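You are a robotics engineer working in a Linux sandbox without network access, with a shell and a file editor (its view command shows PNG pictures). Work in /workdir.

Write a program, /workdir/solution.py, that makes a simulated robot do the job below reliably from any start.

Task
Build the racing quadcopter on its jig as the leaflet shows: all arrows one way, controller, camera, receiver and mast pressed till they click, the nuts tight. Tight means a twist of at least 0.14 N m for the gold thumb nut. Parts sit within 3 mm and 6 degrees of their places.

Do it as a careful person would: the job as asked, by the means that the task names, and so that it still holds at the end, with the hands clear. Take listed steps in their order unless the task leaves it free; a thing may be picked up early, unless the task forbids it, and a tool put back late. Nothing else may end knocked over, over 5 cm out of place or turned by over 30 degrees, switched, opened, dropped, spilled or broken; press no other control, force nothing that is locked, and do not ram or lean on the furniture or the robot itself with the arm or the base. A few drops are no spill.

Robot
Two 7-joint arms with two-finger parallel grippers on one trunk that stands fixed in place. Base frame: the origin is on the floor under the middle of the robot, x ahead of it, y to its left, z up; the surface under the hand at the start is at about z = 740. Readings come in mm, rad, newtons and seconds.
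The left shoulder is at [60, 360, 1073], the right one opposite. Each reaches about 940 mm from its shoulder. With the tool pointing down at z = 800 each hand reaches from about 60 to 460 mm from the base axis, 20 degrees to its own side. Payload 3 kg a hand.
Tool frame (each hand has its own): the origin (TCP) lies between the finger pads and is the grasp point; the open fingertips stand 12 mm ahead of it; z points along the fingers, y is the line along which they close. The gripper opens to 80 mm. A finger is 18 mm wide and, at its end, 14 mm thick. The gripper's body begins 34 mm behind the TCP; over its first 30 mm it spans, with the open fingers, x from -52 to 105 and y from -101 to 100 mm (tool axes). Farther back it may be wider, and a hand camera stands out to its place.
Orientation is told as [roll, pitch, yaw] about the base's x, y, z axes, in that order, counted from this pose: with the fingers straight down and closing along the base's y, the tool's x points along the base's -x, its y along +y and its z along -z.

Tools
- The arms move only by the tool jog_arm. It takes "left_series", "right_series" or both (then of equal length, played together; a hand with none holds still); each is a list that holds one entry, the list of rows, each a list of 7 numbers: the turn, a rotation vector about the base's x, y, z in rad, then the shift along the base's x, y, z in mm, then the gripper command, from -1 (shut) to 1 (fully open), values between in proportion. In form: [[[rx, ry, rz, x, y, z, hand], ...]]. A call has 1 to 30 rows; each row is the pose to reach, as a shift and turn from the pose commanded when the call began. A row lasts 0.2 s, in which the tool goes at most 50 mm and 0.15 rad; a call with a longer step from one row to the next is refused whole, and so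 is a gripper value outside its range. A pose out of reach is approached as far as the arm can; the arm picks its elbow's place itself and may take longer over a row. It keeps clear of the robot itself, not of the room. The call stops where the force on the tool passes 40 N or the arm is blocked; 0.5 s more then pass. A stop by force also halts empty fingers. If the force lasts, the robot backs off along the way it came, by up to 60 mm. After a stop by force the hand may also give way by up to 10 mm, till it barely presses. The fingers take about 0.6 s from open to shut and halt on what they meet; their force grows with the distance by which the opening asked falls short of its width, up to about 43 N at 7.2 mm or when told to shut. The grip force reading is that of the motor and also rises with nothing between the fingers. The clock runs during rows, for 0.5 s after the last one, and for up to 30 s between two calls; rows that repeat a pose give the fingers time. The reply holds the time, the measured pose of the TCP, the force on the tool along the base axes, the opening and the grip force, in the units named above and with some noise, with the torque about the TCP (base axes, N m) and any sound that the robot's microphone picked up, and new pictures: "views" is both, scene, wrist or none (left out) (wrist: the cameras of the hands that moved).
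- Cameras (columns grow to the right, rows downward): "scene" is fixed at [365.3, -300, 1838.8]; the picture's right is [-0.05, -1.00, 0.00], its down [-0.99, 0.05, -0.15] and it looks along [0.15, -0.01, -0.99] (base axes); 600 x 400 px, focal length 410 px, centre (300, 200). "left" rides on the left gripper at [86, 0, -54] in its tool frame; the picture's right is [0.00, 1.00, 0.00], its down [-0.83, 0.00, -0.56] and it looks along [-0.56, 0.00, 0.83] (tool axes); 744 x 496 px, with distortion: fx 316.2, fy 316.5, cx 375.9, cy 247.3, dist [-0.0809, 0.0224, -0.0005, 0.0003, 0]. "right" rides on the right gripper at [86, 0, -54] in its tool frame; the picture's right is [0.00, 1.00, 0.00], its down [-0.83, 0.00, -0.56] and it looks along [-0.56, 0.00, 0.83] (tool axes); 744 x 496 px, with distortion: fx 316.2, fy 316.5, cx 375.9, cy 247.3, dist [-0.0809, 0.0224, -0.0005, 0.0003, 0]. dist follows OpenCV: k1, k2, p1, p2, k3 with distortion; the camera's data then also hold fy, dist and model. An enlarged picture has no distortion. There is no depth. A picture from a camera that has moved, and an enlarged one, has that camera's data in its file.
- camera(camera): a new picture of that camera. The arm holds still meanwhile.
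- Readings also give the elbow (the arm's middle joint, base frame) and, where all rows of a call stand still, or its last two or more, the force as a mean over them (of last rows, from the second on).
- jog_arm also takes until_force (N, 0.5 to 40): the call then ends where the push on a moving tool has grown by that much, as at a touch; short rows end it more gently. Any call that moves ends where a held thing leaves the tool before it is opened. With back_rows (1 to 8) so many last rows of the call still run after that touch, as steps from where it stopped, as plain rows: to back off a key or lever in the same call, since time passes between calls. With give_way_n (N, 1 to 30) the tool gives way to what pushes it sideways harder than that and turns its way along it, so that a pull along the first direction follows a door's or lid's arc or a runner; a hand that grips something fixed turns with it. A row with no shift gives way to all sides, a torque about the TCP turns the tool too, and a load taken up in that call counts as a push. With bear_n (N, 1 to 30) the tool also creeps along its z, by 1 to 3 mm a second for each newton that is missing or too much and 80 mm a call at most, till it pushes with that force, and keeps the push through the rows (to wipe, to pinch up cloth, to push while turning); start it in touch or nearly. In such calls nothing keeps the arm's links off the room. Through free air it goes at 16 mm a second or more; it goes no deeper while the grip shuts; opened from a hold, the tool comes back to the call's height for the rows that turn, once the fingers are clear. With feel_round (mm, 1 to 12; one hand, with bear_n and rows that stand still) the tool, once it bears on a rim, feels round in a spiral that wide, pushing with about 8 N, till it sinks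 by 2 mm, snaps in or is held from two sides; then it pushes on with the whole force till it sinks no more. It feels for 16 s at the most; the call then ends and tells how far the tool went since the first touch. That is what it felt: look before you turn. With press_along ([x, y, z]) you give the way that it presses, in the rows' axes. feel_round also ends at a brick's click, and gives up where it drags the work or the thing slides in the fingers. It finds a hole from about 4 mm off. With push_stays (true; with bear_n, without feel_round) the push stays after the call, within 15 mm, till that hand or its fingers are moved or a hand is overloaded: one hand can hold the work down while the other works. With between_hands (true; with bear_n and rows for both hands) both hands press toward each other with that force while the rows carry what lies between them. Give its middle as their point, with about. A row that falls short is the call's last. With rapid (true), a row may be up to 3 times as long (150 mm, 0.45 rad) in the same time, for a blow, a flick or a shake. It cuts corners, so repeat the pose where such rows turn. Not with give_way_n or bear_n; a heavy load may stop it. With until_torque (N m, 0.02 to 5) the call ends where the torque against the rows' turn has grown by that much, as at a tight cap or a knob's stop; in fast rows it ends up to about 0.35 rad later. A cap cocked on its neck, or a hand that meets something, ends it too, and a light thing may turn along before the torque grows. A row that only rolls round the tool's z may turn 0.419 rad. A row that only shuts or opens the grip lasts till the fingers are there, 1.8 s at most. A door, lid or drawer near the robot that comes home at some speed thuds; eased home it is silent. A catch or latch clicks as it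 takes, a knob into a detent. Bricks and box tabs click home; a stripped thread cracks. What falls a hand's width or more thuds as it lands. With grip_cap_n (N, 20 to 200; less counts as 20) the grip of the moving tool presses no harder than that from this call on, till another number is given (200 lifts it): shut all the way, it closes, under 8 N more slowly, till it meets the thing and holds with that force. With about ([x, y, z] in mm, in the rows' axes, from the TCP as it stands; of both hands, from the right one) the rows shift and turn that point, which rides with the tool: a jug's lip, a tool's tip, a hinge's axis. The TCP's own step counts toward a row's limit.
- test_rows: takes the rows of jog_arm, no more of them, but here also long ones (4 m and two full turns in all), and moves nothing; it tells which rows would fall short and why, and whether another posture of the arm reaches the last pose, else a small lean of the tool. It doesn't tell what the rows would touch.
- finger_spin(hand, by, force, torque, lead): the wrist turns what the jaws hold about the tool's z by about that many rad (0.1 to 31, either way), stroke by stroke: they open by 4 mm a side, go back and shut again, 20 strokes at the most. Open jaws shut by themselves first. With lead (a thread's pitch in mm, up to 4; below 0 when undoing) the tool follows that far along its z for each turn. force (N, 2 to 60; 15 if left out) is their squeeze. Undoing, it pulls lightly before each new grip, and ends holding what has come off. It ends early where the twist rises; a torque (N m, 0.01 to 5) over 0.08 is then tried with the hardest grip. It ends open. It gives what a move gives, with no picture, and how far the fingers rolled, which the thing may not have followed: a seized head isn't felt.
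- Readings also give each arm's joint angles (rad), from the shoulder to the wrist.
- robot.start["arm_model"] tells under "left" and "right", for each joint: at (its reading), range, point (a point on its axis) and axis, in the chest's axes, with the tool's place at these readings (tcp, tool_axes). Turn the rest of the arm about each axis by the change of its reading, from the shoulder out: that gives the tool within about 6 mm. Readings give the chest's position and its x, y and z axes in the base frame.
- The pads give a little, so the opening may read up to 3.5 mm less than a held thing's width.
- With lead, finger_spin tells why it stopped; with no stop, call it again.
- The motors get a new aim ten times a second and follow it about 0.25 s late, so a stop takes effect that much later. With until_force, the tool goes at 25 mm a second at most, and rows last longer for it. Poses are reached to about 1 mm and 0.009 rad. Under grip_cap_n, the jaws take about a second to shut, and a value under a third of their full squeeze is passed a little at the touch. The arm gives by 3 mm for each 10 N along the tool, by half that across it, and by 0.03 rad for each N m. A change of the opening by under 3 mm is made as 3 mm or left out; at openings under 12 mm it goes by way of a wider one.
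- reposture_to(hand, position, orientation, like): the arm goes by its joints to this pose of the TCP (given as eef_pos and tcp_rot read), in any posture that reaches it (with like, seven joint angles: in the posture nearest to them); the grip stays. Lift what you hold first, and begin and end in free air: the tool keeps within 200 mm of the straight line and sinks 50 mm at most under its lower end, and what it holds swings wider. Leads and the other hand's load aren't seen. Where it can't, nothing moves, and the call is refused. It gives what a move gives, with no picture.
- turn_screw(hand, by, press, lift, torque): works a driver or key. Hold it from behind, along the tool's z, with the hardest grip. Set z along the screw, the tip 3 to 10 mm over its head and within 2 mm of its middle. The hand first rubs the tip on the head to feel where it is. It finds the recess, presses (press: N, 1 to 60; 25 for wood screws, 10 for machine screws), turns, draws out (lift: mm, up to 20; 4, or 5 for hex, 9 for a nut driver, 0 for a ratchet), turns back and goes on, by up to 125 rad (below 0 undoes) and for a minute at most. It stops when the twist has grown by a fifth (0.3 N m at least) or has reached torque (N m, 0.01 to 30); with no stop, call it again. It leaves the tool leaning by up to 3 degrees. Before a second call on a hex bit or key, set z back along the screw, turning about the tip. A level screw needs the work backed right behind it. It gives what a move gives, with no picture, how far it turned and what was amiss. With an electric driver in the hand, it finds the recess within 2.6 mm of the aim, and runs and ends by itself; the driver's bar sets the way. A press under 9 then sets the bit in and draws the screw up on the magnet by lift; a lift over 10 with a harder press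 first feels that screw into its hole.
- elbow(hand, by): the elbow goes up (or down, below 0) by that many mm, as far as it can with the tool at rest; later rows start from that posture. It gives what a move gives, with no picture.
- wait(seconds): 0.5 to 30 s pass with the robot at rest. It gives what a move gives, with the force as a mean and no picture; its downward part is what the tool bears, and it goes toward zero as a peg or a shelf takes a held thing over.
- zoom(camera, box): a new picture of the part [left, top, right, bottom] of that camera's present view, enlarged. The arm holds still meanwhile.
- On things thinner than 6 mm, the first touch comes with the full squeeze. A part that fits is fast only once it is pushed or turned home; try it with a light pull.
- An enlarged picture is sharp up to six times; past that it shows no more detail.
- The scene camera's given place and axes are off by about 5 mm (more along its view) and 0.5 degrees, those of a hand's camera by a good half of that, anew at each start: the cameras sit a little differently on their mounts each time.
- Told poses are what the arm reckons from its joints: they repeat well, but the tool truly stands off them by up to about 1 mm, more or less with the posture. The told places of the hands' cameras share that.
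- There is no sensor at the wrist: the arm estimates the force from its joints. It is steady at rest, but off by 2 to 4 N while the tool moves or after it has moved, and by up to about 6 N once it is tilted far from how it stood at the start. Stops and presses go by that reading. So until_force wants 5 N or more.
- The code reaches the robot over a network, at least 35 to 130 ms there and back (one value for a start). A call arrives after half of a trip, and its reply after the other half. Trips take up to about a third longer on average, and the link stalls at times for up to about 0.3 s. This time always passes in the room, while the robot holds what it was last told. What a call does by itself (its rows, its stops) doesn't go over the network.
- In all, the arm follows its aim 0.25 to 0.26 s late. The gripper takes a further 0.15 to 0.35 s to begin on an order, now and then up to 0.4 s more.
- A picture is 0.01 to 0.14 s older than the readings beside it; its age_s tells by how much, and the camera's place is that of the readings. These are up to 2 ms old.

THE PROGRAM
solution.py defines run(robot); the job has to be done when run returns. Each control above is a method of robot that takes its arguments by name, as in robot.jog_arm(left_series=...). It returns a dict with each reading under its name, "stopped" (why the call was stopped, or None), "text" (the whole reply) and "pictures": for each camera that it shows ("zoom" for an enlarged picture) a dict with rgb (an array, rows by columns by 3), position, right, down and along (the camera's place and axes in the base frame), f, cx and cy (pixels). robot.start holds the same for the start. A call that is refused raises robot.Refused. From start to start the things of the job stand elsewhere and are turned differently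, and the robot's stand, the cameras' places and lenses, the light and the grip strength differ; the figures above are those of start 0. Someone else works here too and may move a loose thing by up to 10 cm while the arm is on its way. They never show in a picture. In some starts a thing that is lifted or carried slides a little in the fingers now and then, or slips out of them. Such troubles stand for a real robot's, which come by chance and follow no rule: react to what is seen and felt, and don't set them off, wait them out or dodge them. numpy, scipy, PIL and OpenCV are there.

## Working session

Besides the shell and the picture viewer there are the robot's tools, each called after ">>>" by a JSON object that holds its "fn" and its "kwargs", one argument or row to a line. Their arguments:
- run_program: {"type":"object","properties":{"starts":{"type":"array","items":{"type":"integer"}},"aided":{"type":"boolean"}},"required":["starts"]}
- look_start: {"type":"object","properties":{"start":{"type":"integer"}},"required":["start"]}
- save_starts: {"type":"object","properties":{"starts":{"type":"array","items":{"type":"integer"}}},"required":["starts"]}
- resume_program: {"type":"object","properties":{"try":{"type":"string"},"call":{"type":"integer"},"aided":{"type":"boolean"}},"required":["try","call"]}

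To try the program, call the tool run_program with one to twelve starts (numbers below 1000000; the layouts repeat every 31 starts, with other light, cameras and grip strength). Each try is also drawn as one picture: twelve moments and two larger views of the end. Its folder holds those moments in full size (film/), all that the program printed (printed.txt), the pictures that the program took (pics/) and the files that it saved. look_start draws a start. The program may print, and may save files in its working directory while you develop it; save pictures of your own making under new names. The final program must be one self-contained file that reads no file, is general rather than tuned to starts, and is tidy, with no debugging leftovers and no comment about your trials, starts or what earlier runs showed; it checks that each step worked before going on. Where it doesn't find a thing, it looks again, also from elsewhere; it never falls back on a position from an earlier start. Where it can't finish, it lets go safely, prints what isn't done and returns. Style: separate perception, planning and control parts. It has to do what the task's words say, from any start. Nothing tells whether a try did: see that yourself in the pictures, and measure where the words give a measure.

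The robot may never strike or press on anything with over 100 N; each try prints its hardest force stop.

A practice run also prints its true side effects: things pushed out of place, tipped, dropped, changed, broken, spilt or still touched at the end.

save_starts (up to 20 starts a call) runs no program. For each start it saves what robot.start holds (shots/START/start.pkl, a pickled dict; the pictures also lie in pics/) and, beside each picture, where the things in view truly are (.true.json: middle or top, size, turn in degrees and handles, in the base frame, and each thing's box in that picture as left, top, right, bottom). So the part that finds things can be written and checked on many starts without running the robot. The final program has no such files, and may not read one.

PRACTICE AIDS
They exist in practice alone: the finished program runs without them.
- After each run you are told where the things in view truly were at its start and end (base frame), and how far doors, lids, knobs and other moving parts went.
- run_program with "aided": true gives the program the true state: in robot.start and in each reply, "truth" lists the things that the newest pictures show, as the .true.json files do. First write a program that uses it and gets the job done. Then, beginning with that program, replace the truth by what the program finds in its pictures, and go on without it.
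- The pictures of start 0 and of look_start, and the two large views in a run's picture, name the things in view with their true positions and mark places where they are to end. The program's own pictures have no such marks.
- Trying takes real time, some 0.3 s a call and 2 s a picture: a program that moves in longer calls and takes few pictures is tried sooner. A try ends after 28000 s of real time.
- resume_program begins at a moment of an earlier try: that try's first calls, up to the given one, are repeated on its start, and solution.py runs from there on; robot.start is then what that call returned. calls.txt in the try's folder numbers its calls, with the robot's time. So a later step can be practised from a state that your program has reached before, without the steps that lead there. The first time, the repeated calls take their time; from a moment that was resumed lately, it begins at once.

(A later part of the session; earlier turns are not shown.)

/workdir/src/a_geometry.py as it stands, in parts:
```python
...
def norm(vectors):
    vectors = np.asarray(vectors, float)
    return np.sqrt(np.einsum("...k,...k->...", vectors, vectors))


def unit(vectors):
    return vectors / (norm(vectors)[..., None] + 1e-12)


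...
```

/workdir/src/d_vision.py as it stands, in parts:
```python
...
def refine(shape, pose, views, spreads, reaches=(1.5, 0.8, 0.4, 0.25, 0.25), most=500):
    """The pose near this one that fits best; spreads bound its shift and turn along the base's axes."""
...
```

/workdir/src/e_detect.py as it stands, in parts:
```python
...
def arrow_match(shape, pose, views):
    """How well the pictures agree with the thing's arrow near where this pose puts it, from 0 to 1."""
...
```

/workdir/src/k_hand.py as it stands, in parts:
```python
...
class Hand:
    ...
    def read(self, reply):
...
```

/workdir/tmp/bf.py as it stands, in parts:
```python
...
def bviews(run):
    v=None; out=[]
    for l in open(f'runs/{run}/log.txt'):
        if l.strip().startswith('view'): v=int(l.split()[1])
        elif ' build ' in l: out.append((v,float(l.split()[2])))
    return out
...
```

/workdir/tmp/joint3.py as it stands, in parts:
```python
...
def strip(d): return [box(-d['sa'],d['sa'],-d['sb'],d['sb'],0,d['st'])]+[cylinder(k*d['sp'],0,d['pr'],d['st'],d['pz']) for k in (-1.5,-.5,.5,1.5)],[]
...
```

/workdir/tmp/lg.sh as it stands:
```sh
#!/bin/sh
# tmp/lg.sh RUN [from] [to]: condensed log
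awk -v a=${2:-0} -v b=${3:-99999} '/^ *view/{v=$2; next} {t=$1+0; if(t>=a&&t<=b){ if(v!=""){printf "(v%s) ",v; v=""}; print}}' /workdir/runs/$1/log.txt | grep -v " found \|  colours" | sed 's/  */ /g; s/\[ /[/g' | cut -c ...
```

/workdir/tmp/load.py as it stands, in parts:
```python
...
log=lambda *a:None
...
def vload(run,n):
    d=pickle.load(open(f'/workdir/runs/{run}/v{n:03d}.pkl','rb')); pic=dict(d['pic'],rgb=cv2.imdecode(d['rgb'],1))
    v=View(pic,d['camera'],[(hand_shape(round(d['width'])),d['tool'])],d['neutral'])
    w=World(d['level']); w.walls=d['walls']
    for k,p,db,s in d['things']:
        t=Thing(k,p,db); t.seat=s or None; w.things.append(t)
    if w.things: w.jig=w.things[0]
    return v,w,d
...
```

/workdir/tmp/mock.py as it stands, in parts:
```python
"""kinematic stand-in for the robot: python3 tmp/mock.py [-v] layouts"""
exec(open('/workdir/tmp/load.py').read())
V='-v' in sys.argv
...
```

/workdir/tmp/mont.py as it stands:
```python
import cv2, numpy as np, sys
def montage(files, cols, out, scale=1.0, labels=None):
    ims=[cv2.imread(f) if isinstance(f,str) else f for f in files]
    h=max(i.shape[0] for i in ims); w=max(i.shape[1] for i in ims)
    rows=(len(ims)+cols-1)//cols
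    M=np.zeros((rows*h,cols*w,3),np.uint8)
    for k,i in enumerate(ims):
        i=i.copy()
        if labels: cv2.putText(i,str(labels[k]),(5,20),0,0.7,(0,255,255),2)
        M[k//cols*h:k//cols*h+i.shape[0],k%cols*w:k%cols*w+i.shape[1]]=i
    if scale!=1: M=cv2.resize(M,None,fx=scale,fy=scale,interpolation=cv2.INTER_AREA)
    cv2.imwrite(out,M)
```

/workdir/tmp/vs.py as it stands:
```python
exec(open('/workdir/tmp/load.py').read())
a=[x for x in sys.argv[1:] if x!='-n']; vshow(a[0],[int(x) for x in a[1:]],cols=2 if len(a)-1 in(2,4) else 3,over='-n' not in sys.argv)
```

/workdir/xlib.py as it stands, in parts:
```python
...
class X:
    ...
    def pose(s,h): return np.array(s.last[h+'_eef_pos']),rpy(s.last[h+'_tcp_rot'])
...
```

View /workdir/tmp/o.png

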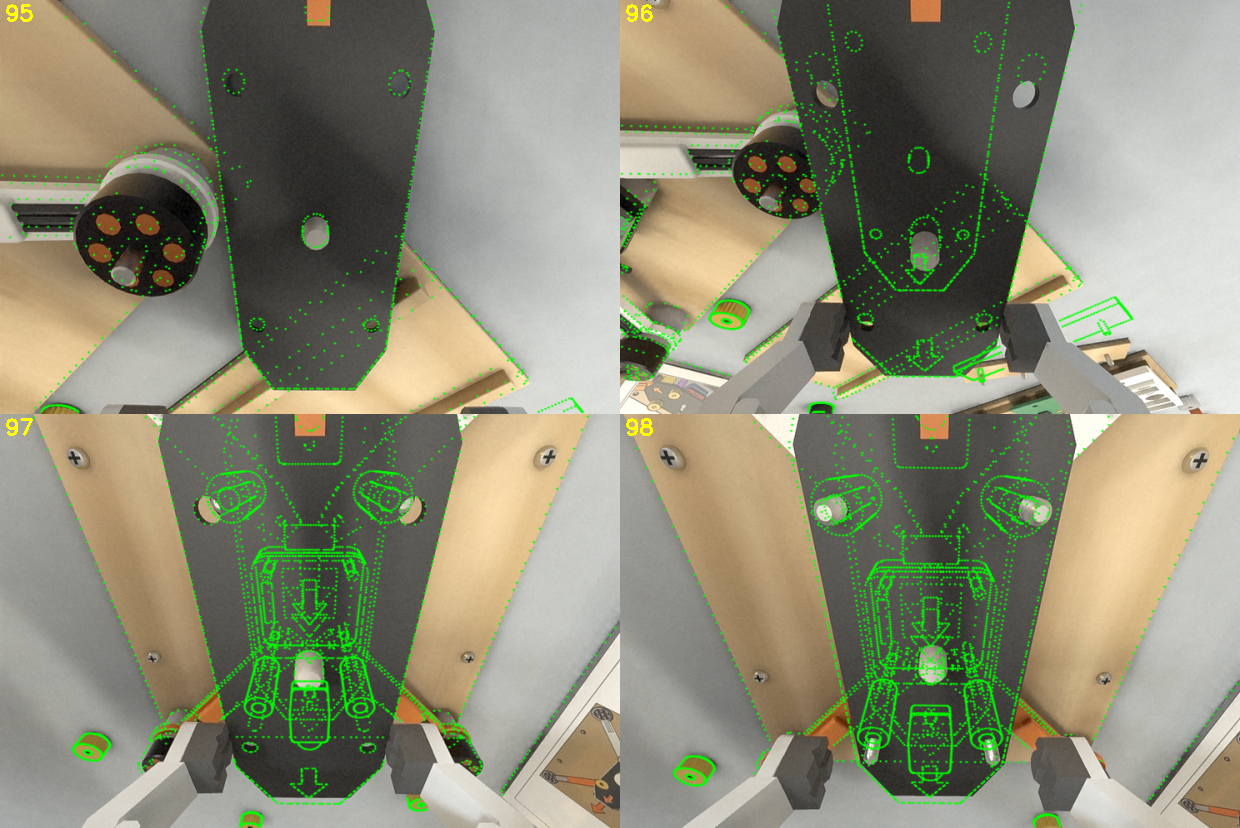

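```bash
cd /workdir && export OMP_NUM_THREADS=1 && cat > tmp/am.py <<'EOF'
exec(open('/workdir/tmp/load.py').read())
import collections
R=collections.defaultdict(list)
for run in sorted(glob.glob('runs/02[01]_start*')):
    run=run[5:]; v=None
    for l in open(f'runs/{run}/log.txt'):
        if l.strip().startswith('view'): n=int(l.split()[1])
        elif 'seated?' in l and any(k in l for k in('plate','board')):
            kind=' '.join(l.split()[2:4]); v,w,d=vload(run,n); seat=[s for s in SEATS if s.kind==kind][0]; sh=SHAPES[kind]
            home=refine(sh,w.jig.pose@seat.pose,[v],[1.5,1.5,.7,.02,.02,.04],(2.5,2,1.2,.7,.4)).pose
            R[kind].append((run[-3:],[round(arrow_match(sh,home@t,[v]),2) for t in [np.eye(4)]+TWINS[kind]]))
for k,x in R.items(): print(k,' '.join(f'{a}{b}' for a,b in x).replace('np.float64','').replace('(','').replace(')',''))
EOF
python3 tmp/am.py
```

```text
bottom plate t62[0.91, 0.64] t63[0.82, 0.56] t64[0.88, 0.61] t65[0.82, 0.56] t66[0.86, 0.57] t67[0.91, 0.64] t69[0.88, 0.61] t72[0.85, 0.57] 101[0.86, 0.59] 102[0.91, 0.63] 105[0.91, 0.64] 106[0.91, 0.62] 107[0.87, 0.6] 108[0.83, 0.58] 109[0.82, 0.55] 110[0.84, 0.6] t93[0.91, 0.64] t95[0.9, 0.63] t96[0.9, 0.63] t99[0.88, 0.63]
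deck plate t62[0.74, 0.17] t63[0.79, 0.24] t64[0.73, 0.22] t66[0.85, 0.13] t67[0.84, 0.13] t69[0.81, 0.14] t72[0.83, 0.11] 101[0.8, 0.22] 102[0.83, 0.17] 105[0.75, 0.18] 106[0.85, 0.16] 107[0.81, 0.12] 108[0.84, 0.12] 109[0.84, 0.06] 110[0.84, 0.15] t93[0.66, 0.17] t95[0.81, 0.05] t96[0.84, 0.16] t99[0.77, 0.13]
power board t62[0.89, 0.46, 0.67, 0.46] t63[0.88, 0.43, 0.67, 0.41] t64[0.92, 0.46, 0.67, 0.45] t66[0.9, 0.45, 0.67, 0.45] t67[0.89, 0.44, 0.66, 0.45] t69[0.89, 0.45, 0.67, 0.46] t72[0.89, 0.45, 0.67, 0.44] 101[0.89, 0.44, 0.66, 0.45] 102[0.9, 0.46, 0.67, 0.45] 105[0.89, 0.46, 0.65, 0.47] 106[0.89, 0.45, 0.66, 0.45] 107[0.89, 0.45, 0.67, 0.45] 108[0.89, 0.44, 0.66, 0.44] 109[0.89, 0.43, 0.65, 0.43] 110[0.89, 0.46, 0.65, 0.46] t93[0.89, 0.46, 0.67, 0.45] t95[0.88, 0.42, 0.66, 0.43] t96[0.9, 0.45, 0.67, 0.46] t99[0.88, 0.47, 0.66, 0.46]
top plate t62[0.85, 0.45] t63[0.84, 0.19] t64[0.87, 0.14] t66[0.8, 0.14] t67[0.84, 0.15] t69[0.87, 0.16] t72[0.77, 0.18] 101[0.25, 0.0] 105[0.85, 0.43] 106[0.86, 0.11] 107[0.81, 0.17] 108[0.83, 0.11] 109[0.84, 0.17] 110[0.84, 0.06] t93[0.86, 0.14] t96[0.86, 0.14] t99[0.86, 0.16]
```

```bash
cd /workdir && export OMP_NUM_THREADS=1 && python3 - <<'EOF'
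import sys; sys.path.insert(0,'tmp'); from sub import sub
sub('e_','''"""How well the pictures agree with the thing's arrow near where this pose puts it, from 0 to 1."""''',
'''"""From 0 to 1, how well the pictures agree with the thing's arrow near where this pose puts it; None if none shows it."""''')
sub('e_','''    expected, total = unit(inside - inside.mean()), np.zeros(len(points))
''','''    expected, matches = unit(inside - inside.mean()), []
''')
sub('e_','''        total += shown.all(1) * norm(expected @ tones) / (norm(tones.reshape(len(tones), -1)) + 0.2)
    return total.max() / len(views)
''','''        if shown.mean() > 0.9:
            tones = tones * shown[..., None]
            matches.append(norm(expected @ tones) / (norm(tones.reshape(len(tones), -1)) + 0.2))
    return np.mean(matches, axis=0).max() if matches else None
''')
sub('e_','''        tones = tones - tones.mean(1, keepdims=True)
        if shown.mean() > 0.9:
            tones = tones * shown[..., None]
''','''        if shown.mean() > 0.9:
            tones = (tones - tones[shown].mean(0)) * shown[..., None]
''')
sub('e_','''        best = int(np.argmax([arrow_match(shape, candidate, views) for candidate in [pose] + twins]))
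''','''        best = int(np.argmax([arrow_match(shape, pose, views) or 0.7] + [arrow_match(shape, twin, views) or 0.35 for twin in twins]))
''')
sub('f_','''    return fit.score > 0.45 and norm(off[:3]) < 2.5''','''    arrow_seen = shape.marks[0][0] is None or (arrow_match(shape, fit.pose, [view]) or 0) > 0.5
    return arrow_seen and fit.score > 0.45 and norm(off[:3]) < 2.5''')
EOF
python3 tmp/am.py 2>&1 | cut -c1-420 | tail -4; tmp/lg.sh 021_start95 815 900
```

```text
  File "/workdir/tmp/am.py", line 11, in <module>
    R[kind].append((run[-3:],[round(arrow_match(sh,home@t,[v]),2) for t in [np.eye(4)]+TWINS[kind]]))
                              ~~~~~^^^^^^^^^^^^^^^^^^^^^^^^^^^^^^
TypeError: type NoneType doesn't define __round__ method
(v104) 821.7 down [-0.13 0.18 0.36 0.04 0.06 0. ] [-1. -0.2 -0.5]
(v105) 824.6 build 0.8 [1.59 0.46 0.43 0. -0.01 0.19]
 824.6 seated? standoff 0.91 [-0.71 0.15 0.63 -0.01 -0.16 0.84]
 824.6 SEATED standoff
(v106) 830.3 close top plate 0.95 0.18 0.3
 830.3 inspect top plate 0.95 [-1.14 0.13 0.06 0.34 0.18 0. ]
 832.0 take top plate right direct [0. 0. 2.] 0.0 [648.93 20.65 764.25] 0 -90 622
 836.9 gripped 57.0 58
(v107) 838.8 held top plate 0.94 [-0.14 -0.16 -0.33 -0.13 -0.19 -0.11] 0.94 [-0.14 -0.16 -0.35 -0.13 -0.19 -0.11]
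 841.9 dropped top plate [655. -201. 836.]
 841.9 find again top plate [655. -201. 740.]
 841.9 stock gone [] missing ['top plate']
(v114) 868.1 stock gone [] missing ['top plate']
 868.1 tidy top plate [664. -194. 791.]
 868.1 blocked top plate [664. -194. 791.] []
 868.1 tidy top plate [664. -194. 791.]
 868.1 blocked top plate [664. -194. 791.] []
 868.1 tidy top plate [664. -194. 791.]
 868.1 blocked top plate [664. -194. 791.] []
 868.1 tidy top plate [664. -194. 791.]
 868.1 blocked top plate [664. -194. 791.] []
 868.1 tidy top plate [664. -194. 791.]
 868.1 blocked top plate [664. -194. 791.] []
 868.1 tidy top plate [664. -194. 791.]
 868.1 blocked top plate [664. -194. 791.] []
 868.1 tidy top plate [664. -194. 791.]
 868.1 blocked top plate [664. -194. 791.] []
 868.1 tidy top plate [664. -194. 791.]
 868.1 blocked top plate [664. -194. 791.] []
 868.1 tidy top plate [664. -194. 791.]
 868.1 blocked top plate [664. -194. 791.] []
 868.1 blocked top plate [664. -194. 791.] []
```

```bash
cd /workdir && export OMP_NUM_THREADS=1 && sed -i 's/round(arrow_match(sh,home@t,\[v\]),2)/round(arrow_match(sh,home@t,[v]) or -1,2)/' tmp/am.py && python3 tmp/am.py | cut -c1-420; awk '/^ 838.8/{f=1} f{print; n++} n>32{exit}' runs/021_start95/calls_log.txt | cut -c1-260; ls runs/021_start95/film; grep " found" runs/021_start95/log.txt | tail -5
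```

```text
bottom plate t62[0.91, 0.64] t63[0.82, 0.56] t64[0.88, 0.61] t65[0.82, 0.55] t66[0.86, 0.57] t67[0.91, 0.64] t69[0.88, 0.61] t72[0.85, 0.57] 101[0.86, 0.59] 102[0.91, 0.63] 105[0.91, 0.64] 106[0.91, 0.62] 107[0.87, 0.6] 108[0.83, 0.58] 109[0.82, 0.55] 110[0.84, 0.6] t93[0.91, 0.64] t95[0.9, 0.63] t96[0.9, 0.63] t99[0.88, 0.63]
deck plate t62[0.74, 0.16] t63[0.79, 0.24] t64[0.73, 0.21] t66[0.85, 0.12] t67[0.84, 0.12] t69[0.81, 0.13] t72[0.83, 0.1] 101[0.8, 0.21] 102[0.83, 0.16] 105[0.75, 0.17] 106[0.85, 0.15] 107[0.81, 0.11] 108[0.84, 0.11] 109[0.84, 0.05] 110[0.83, 0.14] t93[0.66, 0.16] t95[0.81, 0.04] t96[0.83, 0.15] t99[0.77, 0.12]
power board t62[0.89, 0.46, 0.67, 0.46] t63[0.88, 0.43, 0.67, 0.41] t64[0.92, 0.46, 0.67, 0.45] t66[0.9, 0.45, 0.67, 0.45] t67[0.89, 0.44, 0.66, 0.45] t69[0.89, 0.45, 0.67, 0.46] t72[0.89, 0.45, 0.67, 0.44] 101[0.89, 0.44, 0.66, 0.45] 102[0.9, 0.46, 0.67, 0.45] 105[0.89, 0.46, 0.65, 0.47] 106[0.89, 0.44, 0.66, 0.45] 107[0.89, 0.45, 0.67, 0.45] 108[0.89, 0.44, 0.66, 0.44] 109[0.89, 0.43, 0.65, 0.43] 110[0.89, 0.46, 0.
top plate t62[0.84, 0.45] t63[0.84, 0.18] t64[0.86, 0.14] t66[0.8, 0.13] t67[0.83, 0.14] t69[0.87, 0.15] t72[0.77, 0.17] 101[0.25, -1] 105[0.84, 0.43] 106[0.85, 0.1] 107[0.81, 0.16] 108[0.82, 0.11] 109[0.84, 0.16] 110[0.82, 0.06] t93[0.85, 0.14] t96[0.86, 0.14] t99[0.85, 0.16]
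 838.8   held top plate 0.94 [-0.14 -0.16 -0.33 -0.13 -0.19 -0.11] 0.94 [-0.14 -0.16 -0.35 -0.13 -0.19 -0.11]
   jog right n=1 last=[648.9   20.3  916.     0.83   0.65  -0.32   1.56   0.24   0.96   2.01] swing
   -> 840.2 r [648.6  20.1 915.6] F[-1.2  0.4 -1.1] w57.0 q[-0.31  2.01]   
   jog right n=1 last=[ 649.23 -219.41  829.66    0.23    0.53    0.      2.01    0.      0.61    1.8 ] swing
   -> 841.9 r [ 655.  -201.2  836.4] F[-1.4 -1.  -0.2] w4.1 q[-0.04  1.82] stopped (right hand): the held thing left the tool  
 841.9 dropped top plate [ 655. -201.  836.]
 841.9 find again top plate [ 655. -201.  740.]
 841.9 stock gone [] missing ['top plate']
   jog right n=1 last=[0. 0. 0. 0. 0. 0. 1.] {'grip_cap_n': 60.0}
   -> 843.3 r [ 655.6 -199.3  836.4] F[-2.  -2.1  0.1] w79.9 q[-0.04  1.82]   
   jog right n=1 last=[ 414.43 -336.31  992.56    0.05   -0.12    0.      2.39    0.03    1.44    0.04] swing
   -> 846.5 r [ 414.5 -336.5  993.1] F[ 0.9 -0.1 -0.1] w79.9 q[-0.02  0.04]   
   jog right n=1 last=[0. 0. 0. 0. 0. 0. 1.] {}
   -> 847.2 r [ 414.5 -336.4  993. ] F[ 0.7  0.1 -0.4] w79.9 q[-0.02  0.04]   
   view 108
   jog right n=1 last=[ 603.68 -493.83 1005.06   -0.28    0.28    0.      1.82    0.11    1.35    0.29] swing
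   -> 849.7 r [ 603.3 -493.1 1004.7] F[-0.2  0.3 -0.5] w79.9 q[-0.02  0.29]   
   jog right n=1 last=[0. 0. 0. 0. 0. 0. 1.] {}
   -> 850.6 r [ 603.2 -493.1 1004.7] F[-0.4  0.3 -0.5] w79.9 q[-0.02  0.29]   
   view 109
   jog right n=1 last=[ 799.43 -472.67 1027.26   -0.15    0.74    0.      1.07    0.01    1.36    0.19] swing
   -> 853.4 r [ 799.  -473.6 1027.9] F[-0.3 -0.8 -1. ] w79.9 q[0.02 0.2 ]   
   jog right n=1 last=[0. 0. 0. 0. 0. 0. 1.] {}
   -> 854.1 r [ 798.9 -473.4 1027.8] F[-0.4 -0.5 -1.1] w79.9 q[0.02 0.2 ]   
   view 110
   jog right n=1 last=[ 618.45 -134.49 1005.06    0.38    0.43    0.      1.6     0.01    1.44    0.03] swing
   -> 856.0 r [ 618.2 -134.2 1005.4] F[-0.4 -0.9  0.3] w79.9 q[0.01 0.03]   
   jog right n=1 last=[0. 0. 0. 0. 0. 0. 1.] {}
   -> 856.8 r [ 618.2 -134.3 1005.2] F[ 0.4 -0.7  0.4] w79.9 q[0.01 0.03]   
   view 111
   jog right n=1 last=[ 380.   -380.    990.     -0.06   -0.62    0.      2.88   -0.      0.88   -0.06] swing
   -> 859.8 r [ 379.9 -380.2  990.3] F[ 0.1 -0.1  0.2] w79.9 q[-0.02 -0.05]   
   jog left n=1 last=[422.1   61.76 986.56   0.57   0.15   0.     2.08   0.3    1.41   0.45] swing
00_0s.png
01_50s.png
02_73s.png
03_119s.png
04_167s.png
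05_213s.png
06_294s.png
07_364s.png
08_504s.png
09_696s.png
10_776s.png
11_877s.png
 215.5 found white arm [ 692. -441.  757.] 0.84 0
 270.3 found power board [ 786. -487.  744.] 0.83 0
 868.1 found top plate [ 693. -233.  764.] 0.25 7
 868.1 found top plate [ 667. -243.  790.] 0.44 3
 868.1 found top plate [ 664. -194.  791.] 0.73 157
```

```bash
cd /workdir && python3 tmp/vs.py 021_start95 108 109 110 111 112 113 -n
```

```text
(no output)
```

View /workdir/tmp/o.png

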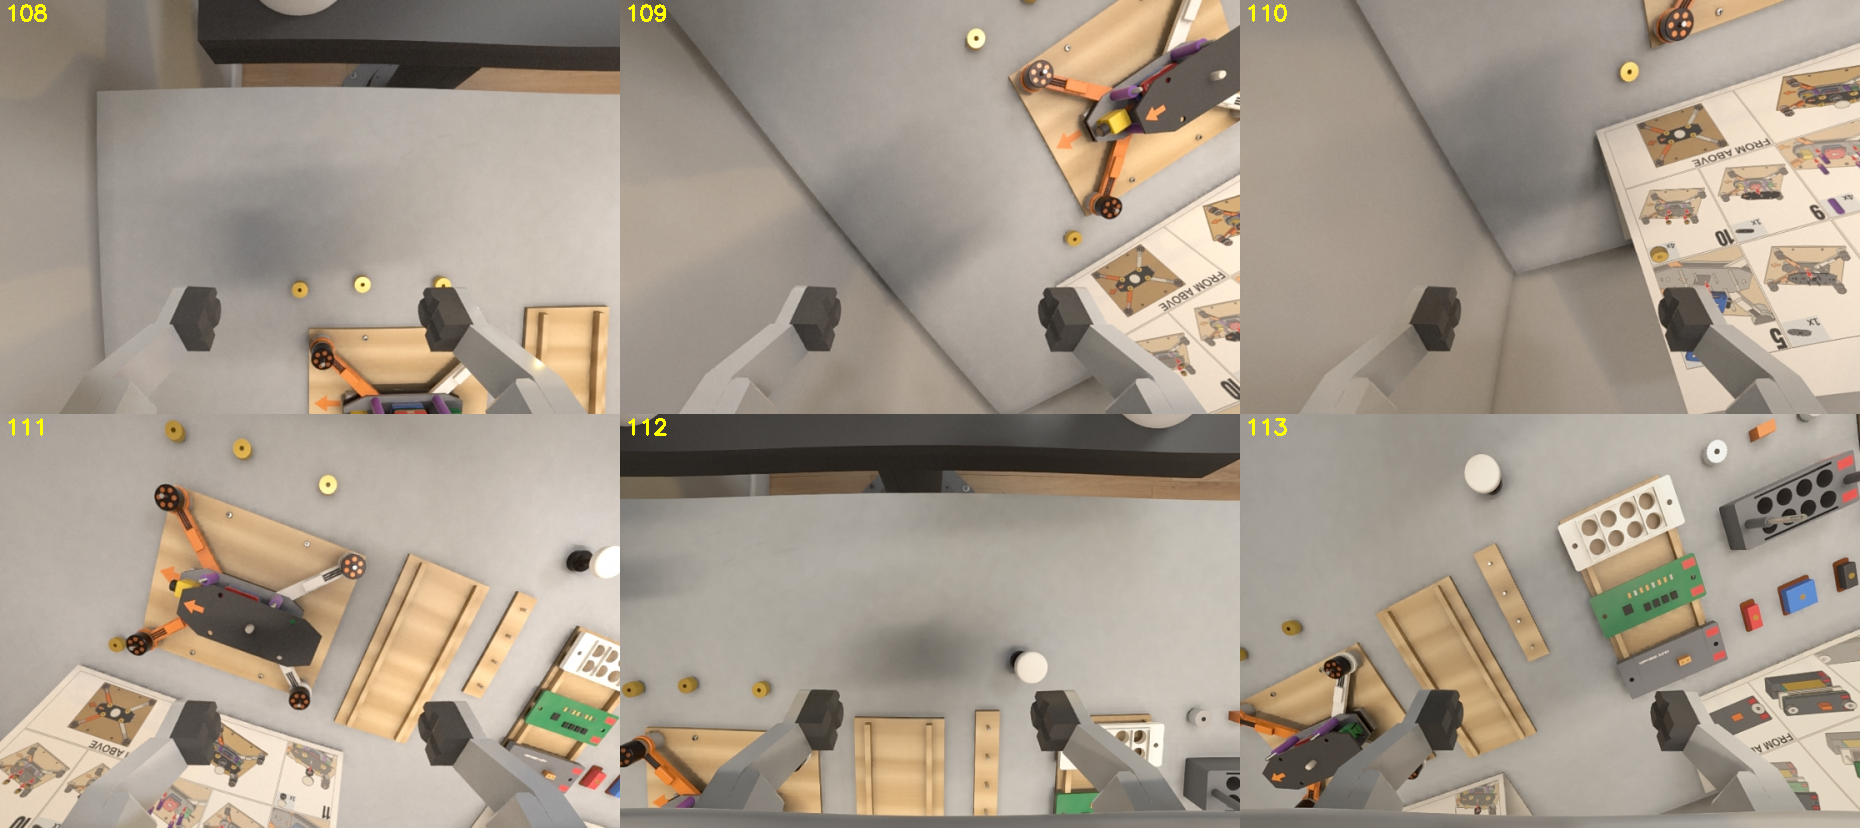

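```bash
cd /workdir && export W=150; for x in "93 112 135" "95 190 222" "105 484 505" "106 288 305" "106 372 392" "107 45 64" "102 70 112"; do set -- $x; echo "== $1"; tmp/lg.sh 021_start$1 $2 $3 | grep -v "  *held\| build \| down \|gripped\|seated?"; done
```

```text
== 93
 115.5 SEATED bottom plate
(v18) 120.4 close orange arm 0.19 0.16 7.2
 120.4 inspect orange arm 0.12 [-0.22 0.74 -2.07 -5.81 4.12 -1.57]
 120.4 not there orange arm [595. -560. 756.]
 120.4 find again orange arm [595. -560. 756.]
(v20) 125.3 stock gone [] missing ['orange arm']
(v21) 129.1 close orange arm 0.87 0.87 0.1
 129.1 inspect orange arm 0.87 [0.4 0.25 0.13 -0.02 0.01 -0.08]
 129.1 close camera 0.95 0.91 90.1
 130.7 take orange arm right direct [46. 0. 2.] 0.34 [580.18 -628.08 752.45] 0 -78 510
== 95
(v25) 195.8 dropped orange arm [404. -490. 848.]
 195.8 find again orange arm [404. -490. 740.]
(v27) 204.9 stock gone [] missing ['orange arm']
 204.9 tidy power board [838. -521. 744.]
 204.9 blocked power board [838. -521. 744.] ['white arm']
(v28) 210.0 close white arm 0.11 0.09 3.8
 210.0 inspect white arm 0.06 [0.03 -0.91 -0.61 -1.8 -3.27 0.21]
 210.0 not there white arm [745. -483. 757.]
 210.0 find again white arm [745. -483. 757.]
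(v30) 215.5 stock gone [] missing ['white arm']
 215.5 tidy power board [838. -521. 744.]
 215.5 blocked power board [838. -521. 744.] []
== 105
(v57) 489.2 close camera 0.07 0.07 90.5
 489.2 inspect camera 0.04 [-4.61 3.1 -0.11 -0. 0.01 -5.28]
 489.2 not there camera [612. -416. 749.]
 489.2 find again camera [612. -416. 749.]
(v59) 498.6 stock gone [] missing ['camera']
(v60) 502.7 close camera 0.97 0.91 90.3
 502.7 inspect camera 0.91 [0.03 -0.37 2.21 -2.95 1.81 -1.05]
 502.7 close nut 0.7 0.68 1.3
 504.3 take camera right relay [0 0 12] 1.0 [571.17 -382.33 754.5 ] 0 -51 438
== 106
(v40) 295.2 close white arm 0.07 0.06 3.1
 295.2 inspect white arm 0.04 [1.95 0.69 -0. 0. -0. -0.27]
 295.2 not there white arm [435. -155. 756.]
 295.2 find again white arm [435. -155. 756.]
(v42) 301.4 stock gone [] missing ['white arm']
== 106
 377.4 dropped deck plate [426. -164. 786.]
 377.4 find again deck plate [426. -164. 739.]
(v52) 384.3 stock gone [] missing ['deck plate']
(v53) 388.1 close deck plate 0.79 0.76 0.3
 388.1 inspect deck plate 0.76 [-0.51 0.24 0.35 0.03 -0.01 -0.08]
 389.4 take deck plate right direct [0. 0. 2.] 0.32 [425.12 -163.92 751.69] 0 81 346
== 107
(v11) 51.4 close top plate 0.11 0.09 3.8
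 51.4 inspect top plate 0.09 [-4.05 2.87 -4. 9.92 -3.82 -178.15]
 51.4 not there top plate [518. -64. 750.]
 51.4 find again top plate [518. -64. 750.]
(v13) 57.0 stock gone [] missing ['top plate']
 57.0 tidy nut [796. -156. 746.]
(v14) 60.5 close nut 0.77 0.76 1.1
 60.5 inspect nut 0.76 [0.85 0.77 -0.28 -0. -0. -1.6 ]
 61.9 take nut right relay [0 0 7] 0.4 [796.66 -155. 754.87] -15 5 642
== 102
(v13) 73.2 tidy standoff [772. -120. 745.]
(v14) 80.1 close standoff 0.5 0.49 91.9
 80.1 inspect standoff 0.49 [0.75 0.38 0.32 -0.89 -0.03 0.88]
 80.1 not there standoff [772. -120. 745.]
 80.1 find again standoff [772. -120. 745.]
(v16) 87.0 stock gone [] missing ['standoff']
 87.0 tidy standoff [772. -120. 746.]
(v17) 91.8 close standoff 0.53 0.52 89.4
 91.8 inspect standoff 0.52 [0.86 0.15 0.12 0.66 0. 0.6 ]
 91.8 not there standoff [772. -120. 746.]
 91.8 find again standoff [772. -120. 746.]
(v19) 98.7 stock gone [] missing ['standoff']
 98.7 tidy standoff [772. -120. 746.]
(v20) 102.8 close standoff 0.79 0.8 90.2
 102.8 inspect standoff 0.8 [0.53 -0.09 0.18 -1.57 -0.03 1.15]
 105.1 take standoff right relay [0 0 6] 2.87 [763.81 -120.3 755.93] -26 1 601
```

```bash
cd /workdir && for x in "99 travel right stopped" "108 travel right stopped" "109 travel right stopped" "105 travel right stopped"; do set -- $x; echo "== $1"; grep -B9 -m1 "travel right stopped" runs/021_start$1/calls_log.txt | cut -c1-200; done; grep -B3 "passed its limit" runs/021_start96/calls_log.txt | cut -c1-200 | head -20
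```

```text
== 99
   jog right n=1 last=[ 0.  0.  0.  0.  0.  0. -1.] {'grip_cap_n': 60.0}
   -> 521.0 r [ 674.3 -501.6  756.3] F[ 0.8 -0.2  1.9] w41.9 q[-0.64  1.74]   
 521.0 gripped 41.9 42.1
   jog right n=3 last=[ 0.  0.  0.  0.  0. 12. -1.] {}
   -> 522.1 r [ 674.3 -501.8  768.4] F[ 1.3 -1.1  2.4] w41.9 q[-0.65  1.74]   
   jog right n=1 last=[ 0.  0.  0.  0.  0. 20. -1.] {}
   -> 522.9 r [ 674.5 -501.7  788.5] F[-0.5 -0.6  0.5] w41.9 q[-0.67  1.74]   
   jog right n=1 last=[ 663.79 -313.51  886.52    0.1     0.65    0.      1.56   -0.07    1.38   -3.27] swing
   -> 527.3 r [ 668.6 -411.7  792.4] F[0.4 0.7 0.1] w41.9 q[ 0.36 -0.91] stopped (right hand): the arm was blocked ['the right forearm leant on something, up to 55 N', 'hardest press of base, trunk or
 527.3 travel right stopped (right hand): the arm was blocked; the commanded pose is now the measured one [ 669. -412.  792.] [ 664. -314.  767.]
== 108
   jog right n=1 last=[ 0.  0.  0.  0.  0.  0. -1.] {'grip_cap_n': 60.0}
   -> 426.7 r [ 721.5 -508.   756. ] F[-2.1  1.5  3.5] w37.7 q[-0.31  1.81]   
 426.7 gripped 37.7 38.6
   jog right n=3 last=[ 0.  0.  0.  0.  0. 12. -1.] {}
   -> 427.9 r [ 721.4 -508.   767.7] F[-2.4  0.7 -0.4] w37.7 q[-0.31  1.8 ]   
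   jog right n=1 last=[ 0.  0.  0.  0.  0. 20. -1.] {}
   -> 428.9 r [ 721.8 -507.7  788.1] F[-1.7  1.   0.5] w37.7 q[-0.32  1.78]   
   jog right n=1 last=[ 611.58 -265.03  886.23    0.21    0.52    0.      1.79   -0.14    1.28   -3.38] swing
   -> 433.1 r [ 696.9 -422.4  812.3] F[ 2.4  0.8 -0.1] w37.7 q[ 0.22 -0.23] stopped (right hand): the arm was blocked (forearm on something outside) ['the right forearm leant on something, up to 49 N'
 433.1 travel right stopped (right hand): the arm was blocked (forearm on something outside); the commanded pose is now the measured one [ 697. -422.  812.] [ 679. -315.  766.]
== 109
 665.2 gripped 30.4 31
   jog right n=3 last=[ 0.  0.  0.  0.  0. 12. -1.] {}
   -> 666.4 r [ 715.2 -399.3  767.7] F[-0.7  0.2  0.7] w30.4 q[ 0.   -3.46]   
   jog right n=1 last=[ 0.  0.  0.  0.  0. 20. -1.] {}
   -> 667.2 r [ 714.8 -399.5  787. ] F[ 0.1 -0.5  0. ] w30.4 q[ 0.   -3.46]   
   view 79
 667.2   held camera 0.96 [-0.11 -0.09  0.56 -0.41  1.3   0.28] 0.92 [-0.02  0.32  0.01 -1.33  0.29 -0.41]
   jog right n=1 last=[ 711.11 -401.54  812.54   -0.09    0.63    0.      1.96    2.26    0.49    0.53] swing
   -> 674.3 r [ 754.8 -345.1  828.4] F[0.  1.  1.1] w30.4 q[-0.07  0.97] stopped (right hand): the arm was blocked ['the right wrist leant on something, up to 64 N'] 
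 674.3 travel right stopped (right hand): the arm was blocked; the commanded pose is now the measured one [ 755. -345.  828.] [ 711. -402.  768.]
== 105
   -> 925.6 r [589.3 187.1 803.2] F[ 1.9 -0.3 -0.8] w80.0 q[0.01 0.83]   
   jog right n=1 last=[0. 0. 0. 0. 0. 0. 1.] {}
   -> 927.2 r [588.4 188.3 803.2] F[ 2.3 -0.4 -0.8] w80.0 q[0.01 0.83]   
   view 106
 927.2   close nut 0.74 0.73 1.0
 927.2   colours 0.93
 927.2 inspect nut 0.73 [ 1.01 -0.49  0.19  0.01 -0.01 -2.32]
   jog right n=1 last=[589.29 187.47 763.38   0.8    1.11   0.     1.13   0.     0.91   0.87] swing
   -> 928.8 r [588.7 187.4 772.4] F[ 1.2 -3.   0.5] w79.8 q[0.01 0.86] stopped (right hand): the force on the tool passed its limit at 40 N (the readings are from after the stop)  
 928.8 travel right stopped (right hand): the force on the tool passed its limit at 40 N (the readings are from after the stop); the commanded pose is now the measured one [589. 187. 772.] [589. 187. 
   jog right n=3 last=[-0.    0.    0.01  0.04  0.26 -2.94 -1.  ] {'until_force': 6}
   -> 196.7 r [ 688.1 -390.5  754.8] F[0.2 0.1 3.7] w18.9 q[ 0.   -0.32]   
   jog right n=1 last=[ 0.    0.    0.    0.    0.    0.   -0.27] {'grip_cap_n': 60.0}
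   -> 197.8 r [ 687.8 -390.5  754.5] F[0.3 0.3 1.5] w29.0 q[-0.01 -0.32] stopped in row 1 (right hand): the force on the tool passed its limit at 40 N (the readings are from after the stop)  
--
   -> 511.1 r [ 651.2 -120.3  792.9] F[-2.6 -2.   8.3] w40.9 q[-0.29  1.77]   
 511.1   down [ 0.95  0.41  1.44 -0.21 -0.55 -0.  ] [-2.6 -2.   8.3]
   jog right n=11 last=[  0.     0.01   0.    -0.95  -0.41 -15.44  -1.  ] {'until_force': 27}
   -> 514.0 r [ 651.6 -120.2  790.9] F[-4.3 -1.2  5.2] w40.6 q[-0.28  1.76] stopped in row 11 (right hand): the force on the tool passed its limit at 40 N (the readings are from after the stop)  
--
   -> 516.6 r [ 651.6 -120.2  790.5] F[-9.8 -3.3 29.3] w40.9 q[-0.28  1.75]   
 516.6   pressed [ 1.35  0.51 -0.96  0.47 -0.43  0.17] [-9.8 -3.3 29.3] 
   jog right n=9 last=[ -0.01   0.01  -0.    -1.35  -0.51 -13.04  -1.  ] {'until_force': 34}
   -> 518.4 r [ 651.6 -120.2  790.6] F[-4.2 -0.6  5. ] w40.9 q[-0.28  1.76] stopped in row 6 (right hand): the force on the tool passed its limit at 44 N (the readings are from after the stop) ['heard
```

```bash
cd /workdir && cat > tmp/sw.py <<'EOF'
import re,glob,sys,numpy as np
np.set_printoptions(suppress=True,precision=2,linewidth=200)
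num=lambda s:np.array([float(x) for x in re.findall(r'-?\d+\.?\d*(?:e-?\d+)?',s)])
ok=[]
for f in sorted(sum([glob.glob(f'runs/{r}_start*/calls_log.txt') for r in sys.argv[1:]],[])):
    last={}; pend=None; lastlike={}
    for l in open(f):
        if l.rstrip().endswith('swing'):
            pend=(l.split()[1][0],num(l[l.index('last='):]))
        elif 'refused' in l and pend:
            print(f[9:17],'REFUSED',last[pend[0]][1],last[pend[0]][2],'->',pend[1][:3],pend[1][3:]); pend=None
        elif l.startswith('   ->'):
            m=re.match(r'\s*-> (\S+) (\w) \[(.*?)\] F\[.*?\] w\S+ q\[(.*?)\](.*)',l); t,s,p,q=float(m[1]),m[2],num(m[3]),num(m[4])
            if pend and s in last:
                like=pend[1][3:]; d=q-like[[2,6]]
                if abs(d).max()>0.12 and 'held thing' not in m[5]: print(f[9:17],t,s,last[s][1],last[s][2],'->',pend[1][:3],like,'got',q,round(t-last[s][0],1),'s',m[5][:30].strip())
                else: ok.append((abs(like[6]-last[s][2][1]),abs(like[4]),like[6],like[5]))
            pend=None; last[s]=(t,p,q)
ok=np.array(ok); print(len(ok),'max dq7',np.sort(ok[:,0])[-12:],'max q5',np.sort(ok[:,1])[-12:],'q7 range',np.sort(ok[:,2])[[0,1,2,3,4,-3,-2,-1]],np.sort(ok[:,3])[:6])
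EOF
python3 tmp/sw.py 020 021 | cut -c1-220
```

```text
start62/ 5.2 r [ 420.2 -553.8 1071.6] [ 0.01 -0.5 ] -> [ 575.31 -219.48 1012.86] [0.25 0.1  0.   2.06 0.04 1.13 0.23] got [0.13 0.24] 5.2 s 
start65/ REFUSED [ 731.3 -326.6 1050. ] [ 0.35 -3.32] -> [ 656.63 -370.77  777.09] [0.02 0.64 0.   1.97 2.6  0.19 0.43]
start101 87.3 r [ 510.  -189.9  885.2] [0.02 0.45] -> [ 480.43 -255.56  765.53] [ 0.29  0.43  0.    2.7   0.16 -0.25 -0.02] got [-0.07  0.1 ] 1.7 s 
start101 392.4 r [ 524.3 -372.4  785.4] [ 0.01 -1.29] -> [ 510.14 -189.98  905.4 ] [ 0.35  0.08  0.01  2.46 -0.    0.6  -0.92] got [ 0.14 -0.91] 1.9 s 
start105 REFUSED [ 750.7 -472.1 1015.9] [0.05 1.2 ] -> [ 695.22 -521.09  894.43] [-0.03  0.65  0.    1.71 -1.06  1.21 -0.85]
start107 4.2 r [ 538.2 -351.3 1059.8] [0.01 0.02] -> [ 577.69 -220.85 1012.27] [0.25 0.11 0.   2.06 0.04 1.13 0.23] got [0.13 0.24] 4.2 s 
start107 REFUSED [ 538.4 -314.7  832.6] [-0.33 -1.92] -> [ 542.74 -315.82  886.53] [0.01 0.62 0.   1.7  0.18 1.72 0.17]
start108 55.6 r [ 495.3 -471.8  788.1] [-0.01 -0.4 ] -> [ 489.67 -381.34  885.89] [ 0.64  0.02 -0.65  2.61 -0.49  0.56  1.96] got [-0.43  1.97] 4.6 s 
start108 433.1 r [ 721.8 -507.7  788.1] [-0.32  1.78] -> [ 611.58 -265.03  886.23] [ 0.21  0.52  0.    1.79 -0.14  1.28 -3.38] got [ 0.22 -0.23] 4.2 s stopped (right hand): the arm
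start108 435.4 r [ 696.8 -422.8  811.9] [ 0.22 -0.23] -> [ 678.96 -314.93  766.23] [ 0.14  0.71  0.    2.15  0.34 -0.19 -0.21] got [-0.05  0.01] 1.7 s ['the right forearm leant on
start108 REFUSED [ 548.1 -317.   834.3] [-0.01  0.21] -> [ 528.41 -265.51  888.26] [ 1.07  0.22 -0.65  2.47  1.89 -0.   -1.61]
start108 788.8 l [ 509.6  189.6 1009.4] [-0.01  0.2 ] -> [424.21 -47.57 767.72] [ 1.47  0.69 -0.65  2.34 -0.61 -0.18  1.35] got [-0.61  1.15] 3.4 s 
start109 466.7 r [ 807.9 -390.8  788.3] [-0.03 -3.12] -> [ 845.48 -392.64  781.35] [-0.01  1.08  0.    1.57  0.14 -0.36 -3.23] got [-0.05 -3.1 ] 1.5 s 
start109 REFUSED [ 845.9 -392.3  787.2] [-0.08 -3.08] -> [ 558.08 -267.62  884.84] [0.08 0.17 0.   2.47 1.75 0.64 0.68]
start109 674.3 r [ 714.8 -399.5  787. ] [ 0.   -3.46] -> [ 711.11 -401.54  812.54] [-0.09  0.63  0.    1.96  2.26  0.49  0.53] got [-0.07  0.97] 7.1 s stopped (right hand): the arm
start110 REFUSED [ 509.6 -190.1  985. ] [ 0.07 -1.24] -> [ 410.07 -121.59  765.62] [ 0.62  0.37  0.    2.55 -2.64  0.5  -0.16]
start110 112.8 r [ 410.6 -121.7  772.8] [ 0.27 -0.31] -> [ 389.43 -125.13  906.41] [ 0.6  -0.04  0.    2.57  0.1   0.82  0.27] got [0.17 0.27] 4.4 s 
start110 115.3 r [ 389.6 -125.3  906.6] [0.17 0.27] -> [ 397.4  -137.52  906.41] [ 0.6  -0.04  0.    2.57 -0.1   0.82 -0.27] got [ 0.17 -0.28] 1.7 s 
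start110 389.5 r [ 545.9 -461.1  785.1] [-0.01  0.71] -> [ 510.14 -189.78  905.1 ] [ 0.37  0.08 -0.01  2.46  0.    0.6   1.29] got [0.12 1.3 ] 2.3 s 
start95/ 11.5 l [359.6 519.9 999.9] [ 0.01 -0.49] -> [486.68 172.33 999.11] [0.36 0.07 0.   2.13 0.15 1.34 0.29] got [0.13 0.3 ] 8.6 s 
start96/ REFUSED [ 672.1 -275.8  796.8] [0.03 0.53] -> [ 738.38 -316.51 1072.13] [-0.25  0.25  0.3   1.88  0.29  0.69 -3.31]
start99/ 527.3 r [ 674.5 -501.7  788.5] [-0.67  1.74] -> [ 663.79 -313.51  886.52] [ 0.1   0.65  0.    1.56 -0.07  1.38 -3.27] got [ 0.36 -0.91] 4.4 s stopped (right hand): the arm
3124 max dq7 [5.28 5.29 5.33 5.34 5.35 5.36 5.36 5.38 5.4  5.41 5.45 5.46] max q5 [2.38 2.39 2.45 2.46 2.46 2.53 2.56 2.58 2.61 2.66 2.7  2.71] q7 range [-3.55 -3.55 -3.54 -3.54 -3.54  1.98  2.    2.01] [-0.45 -0.26 -0.2
```

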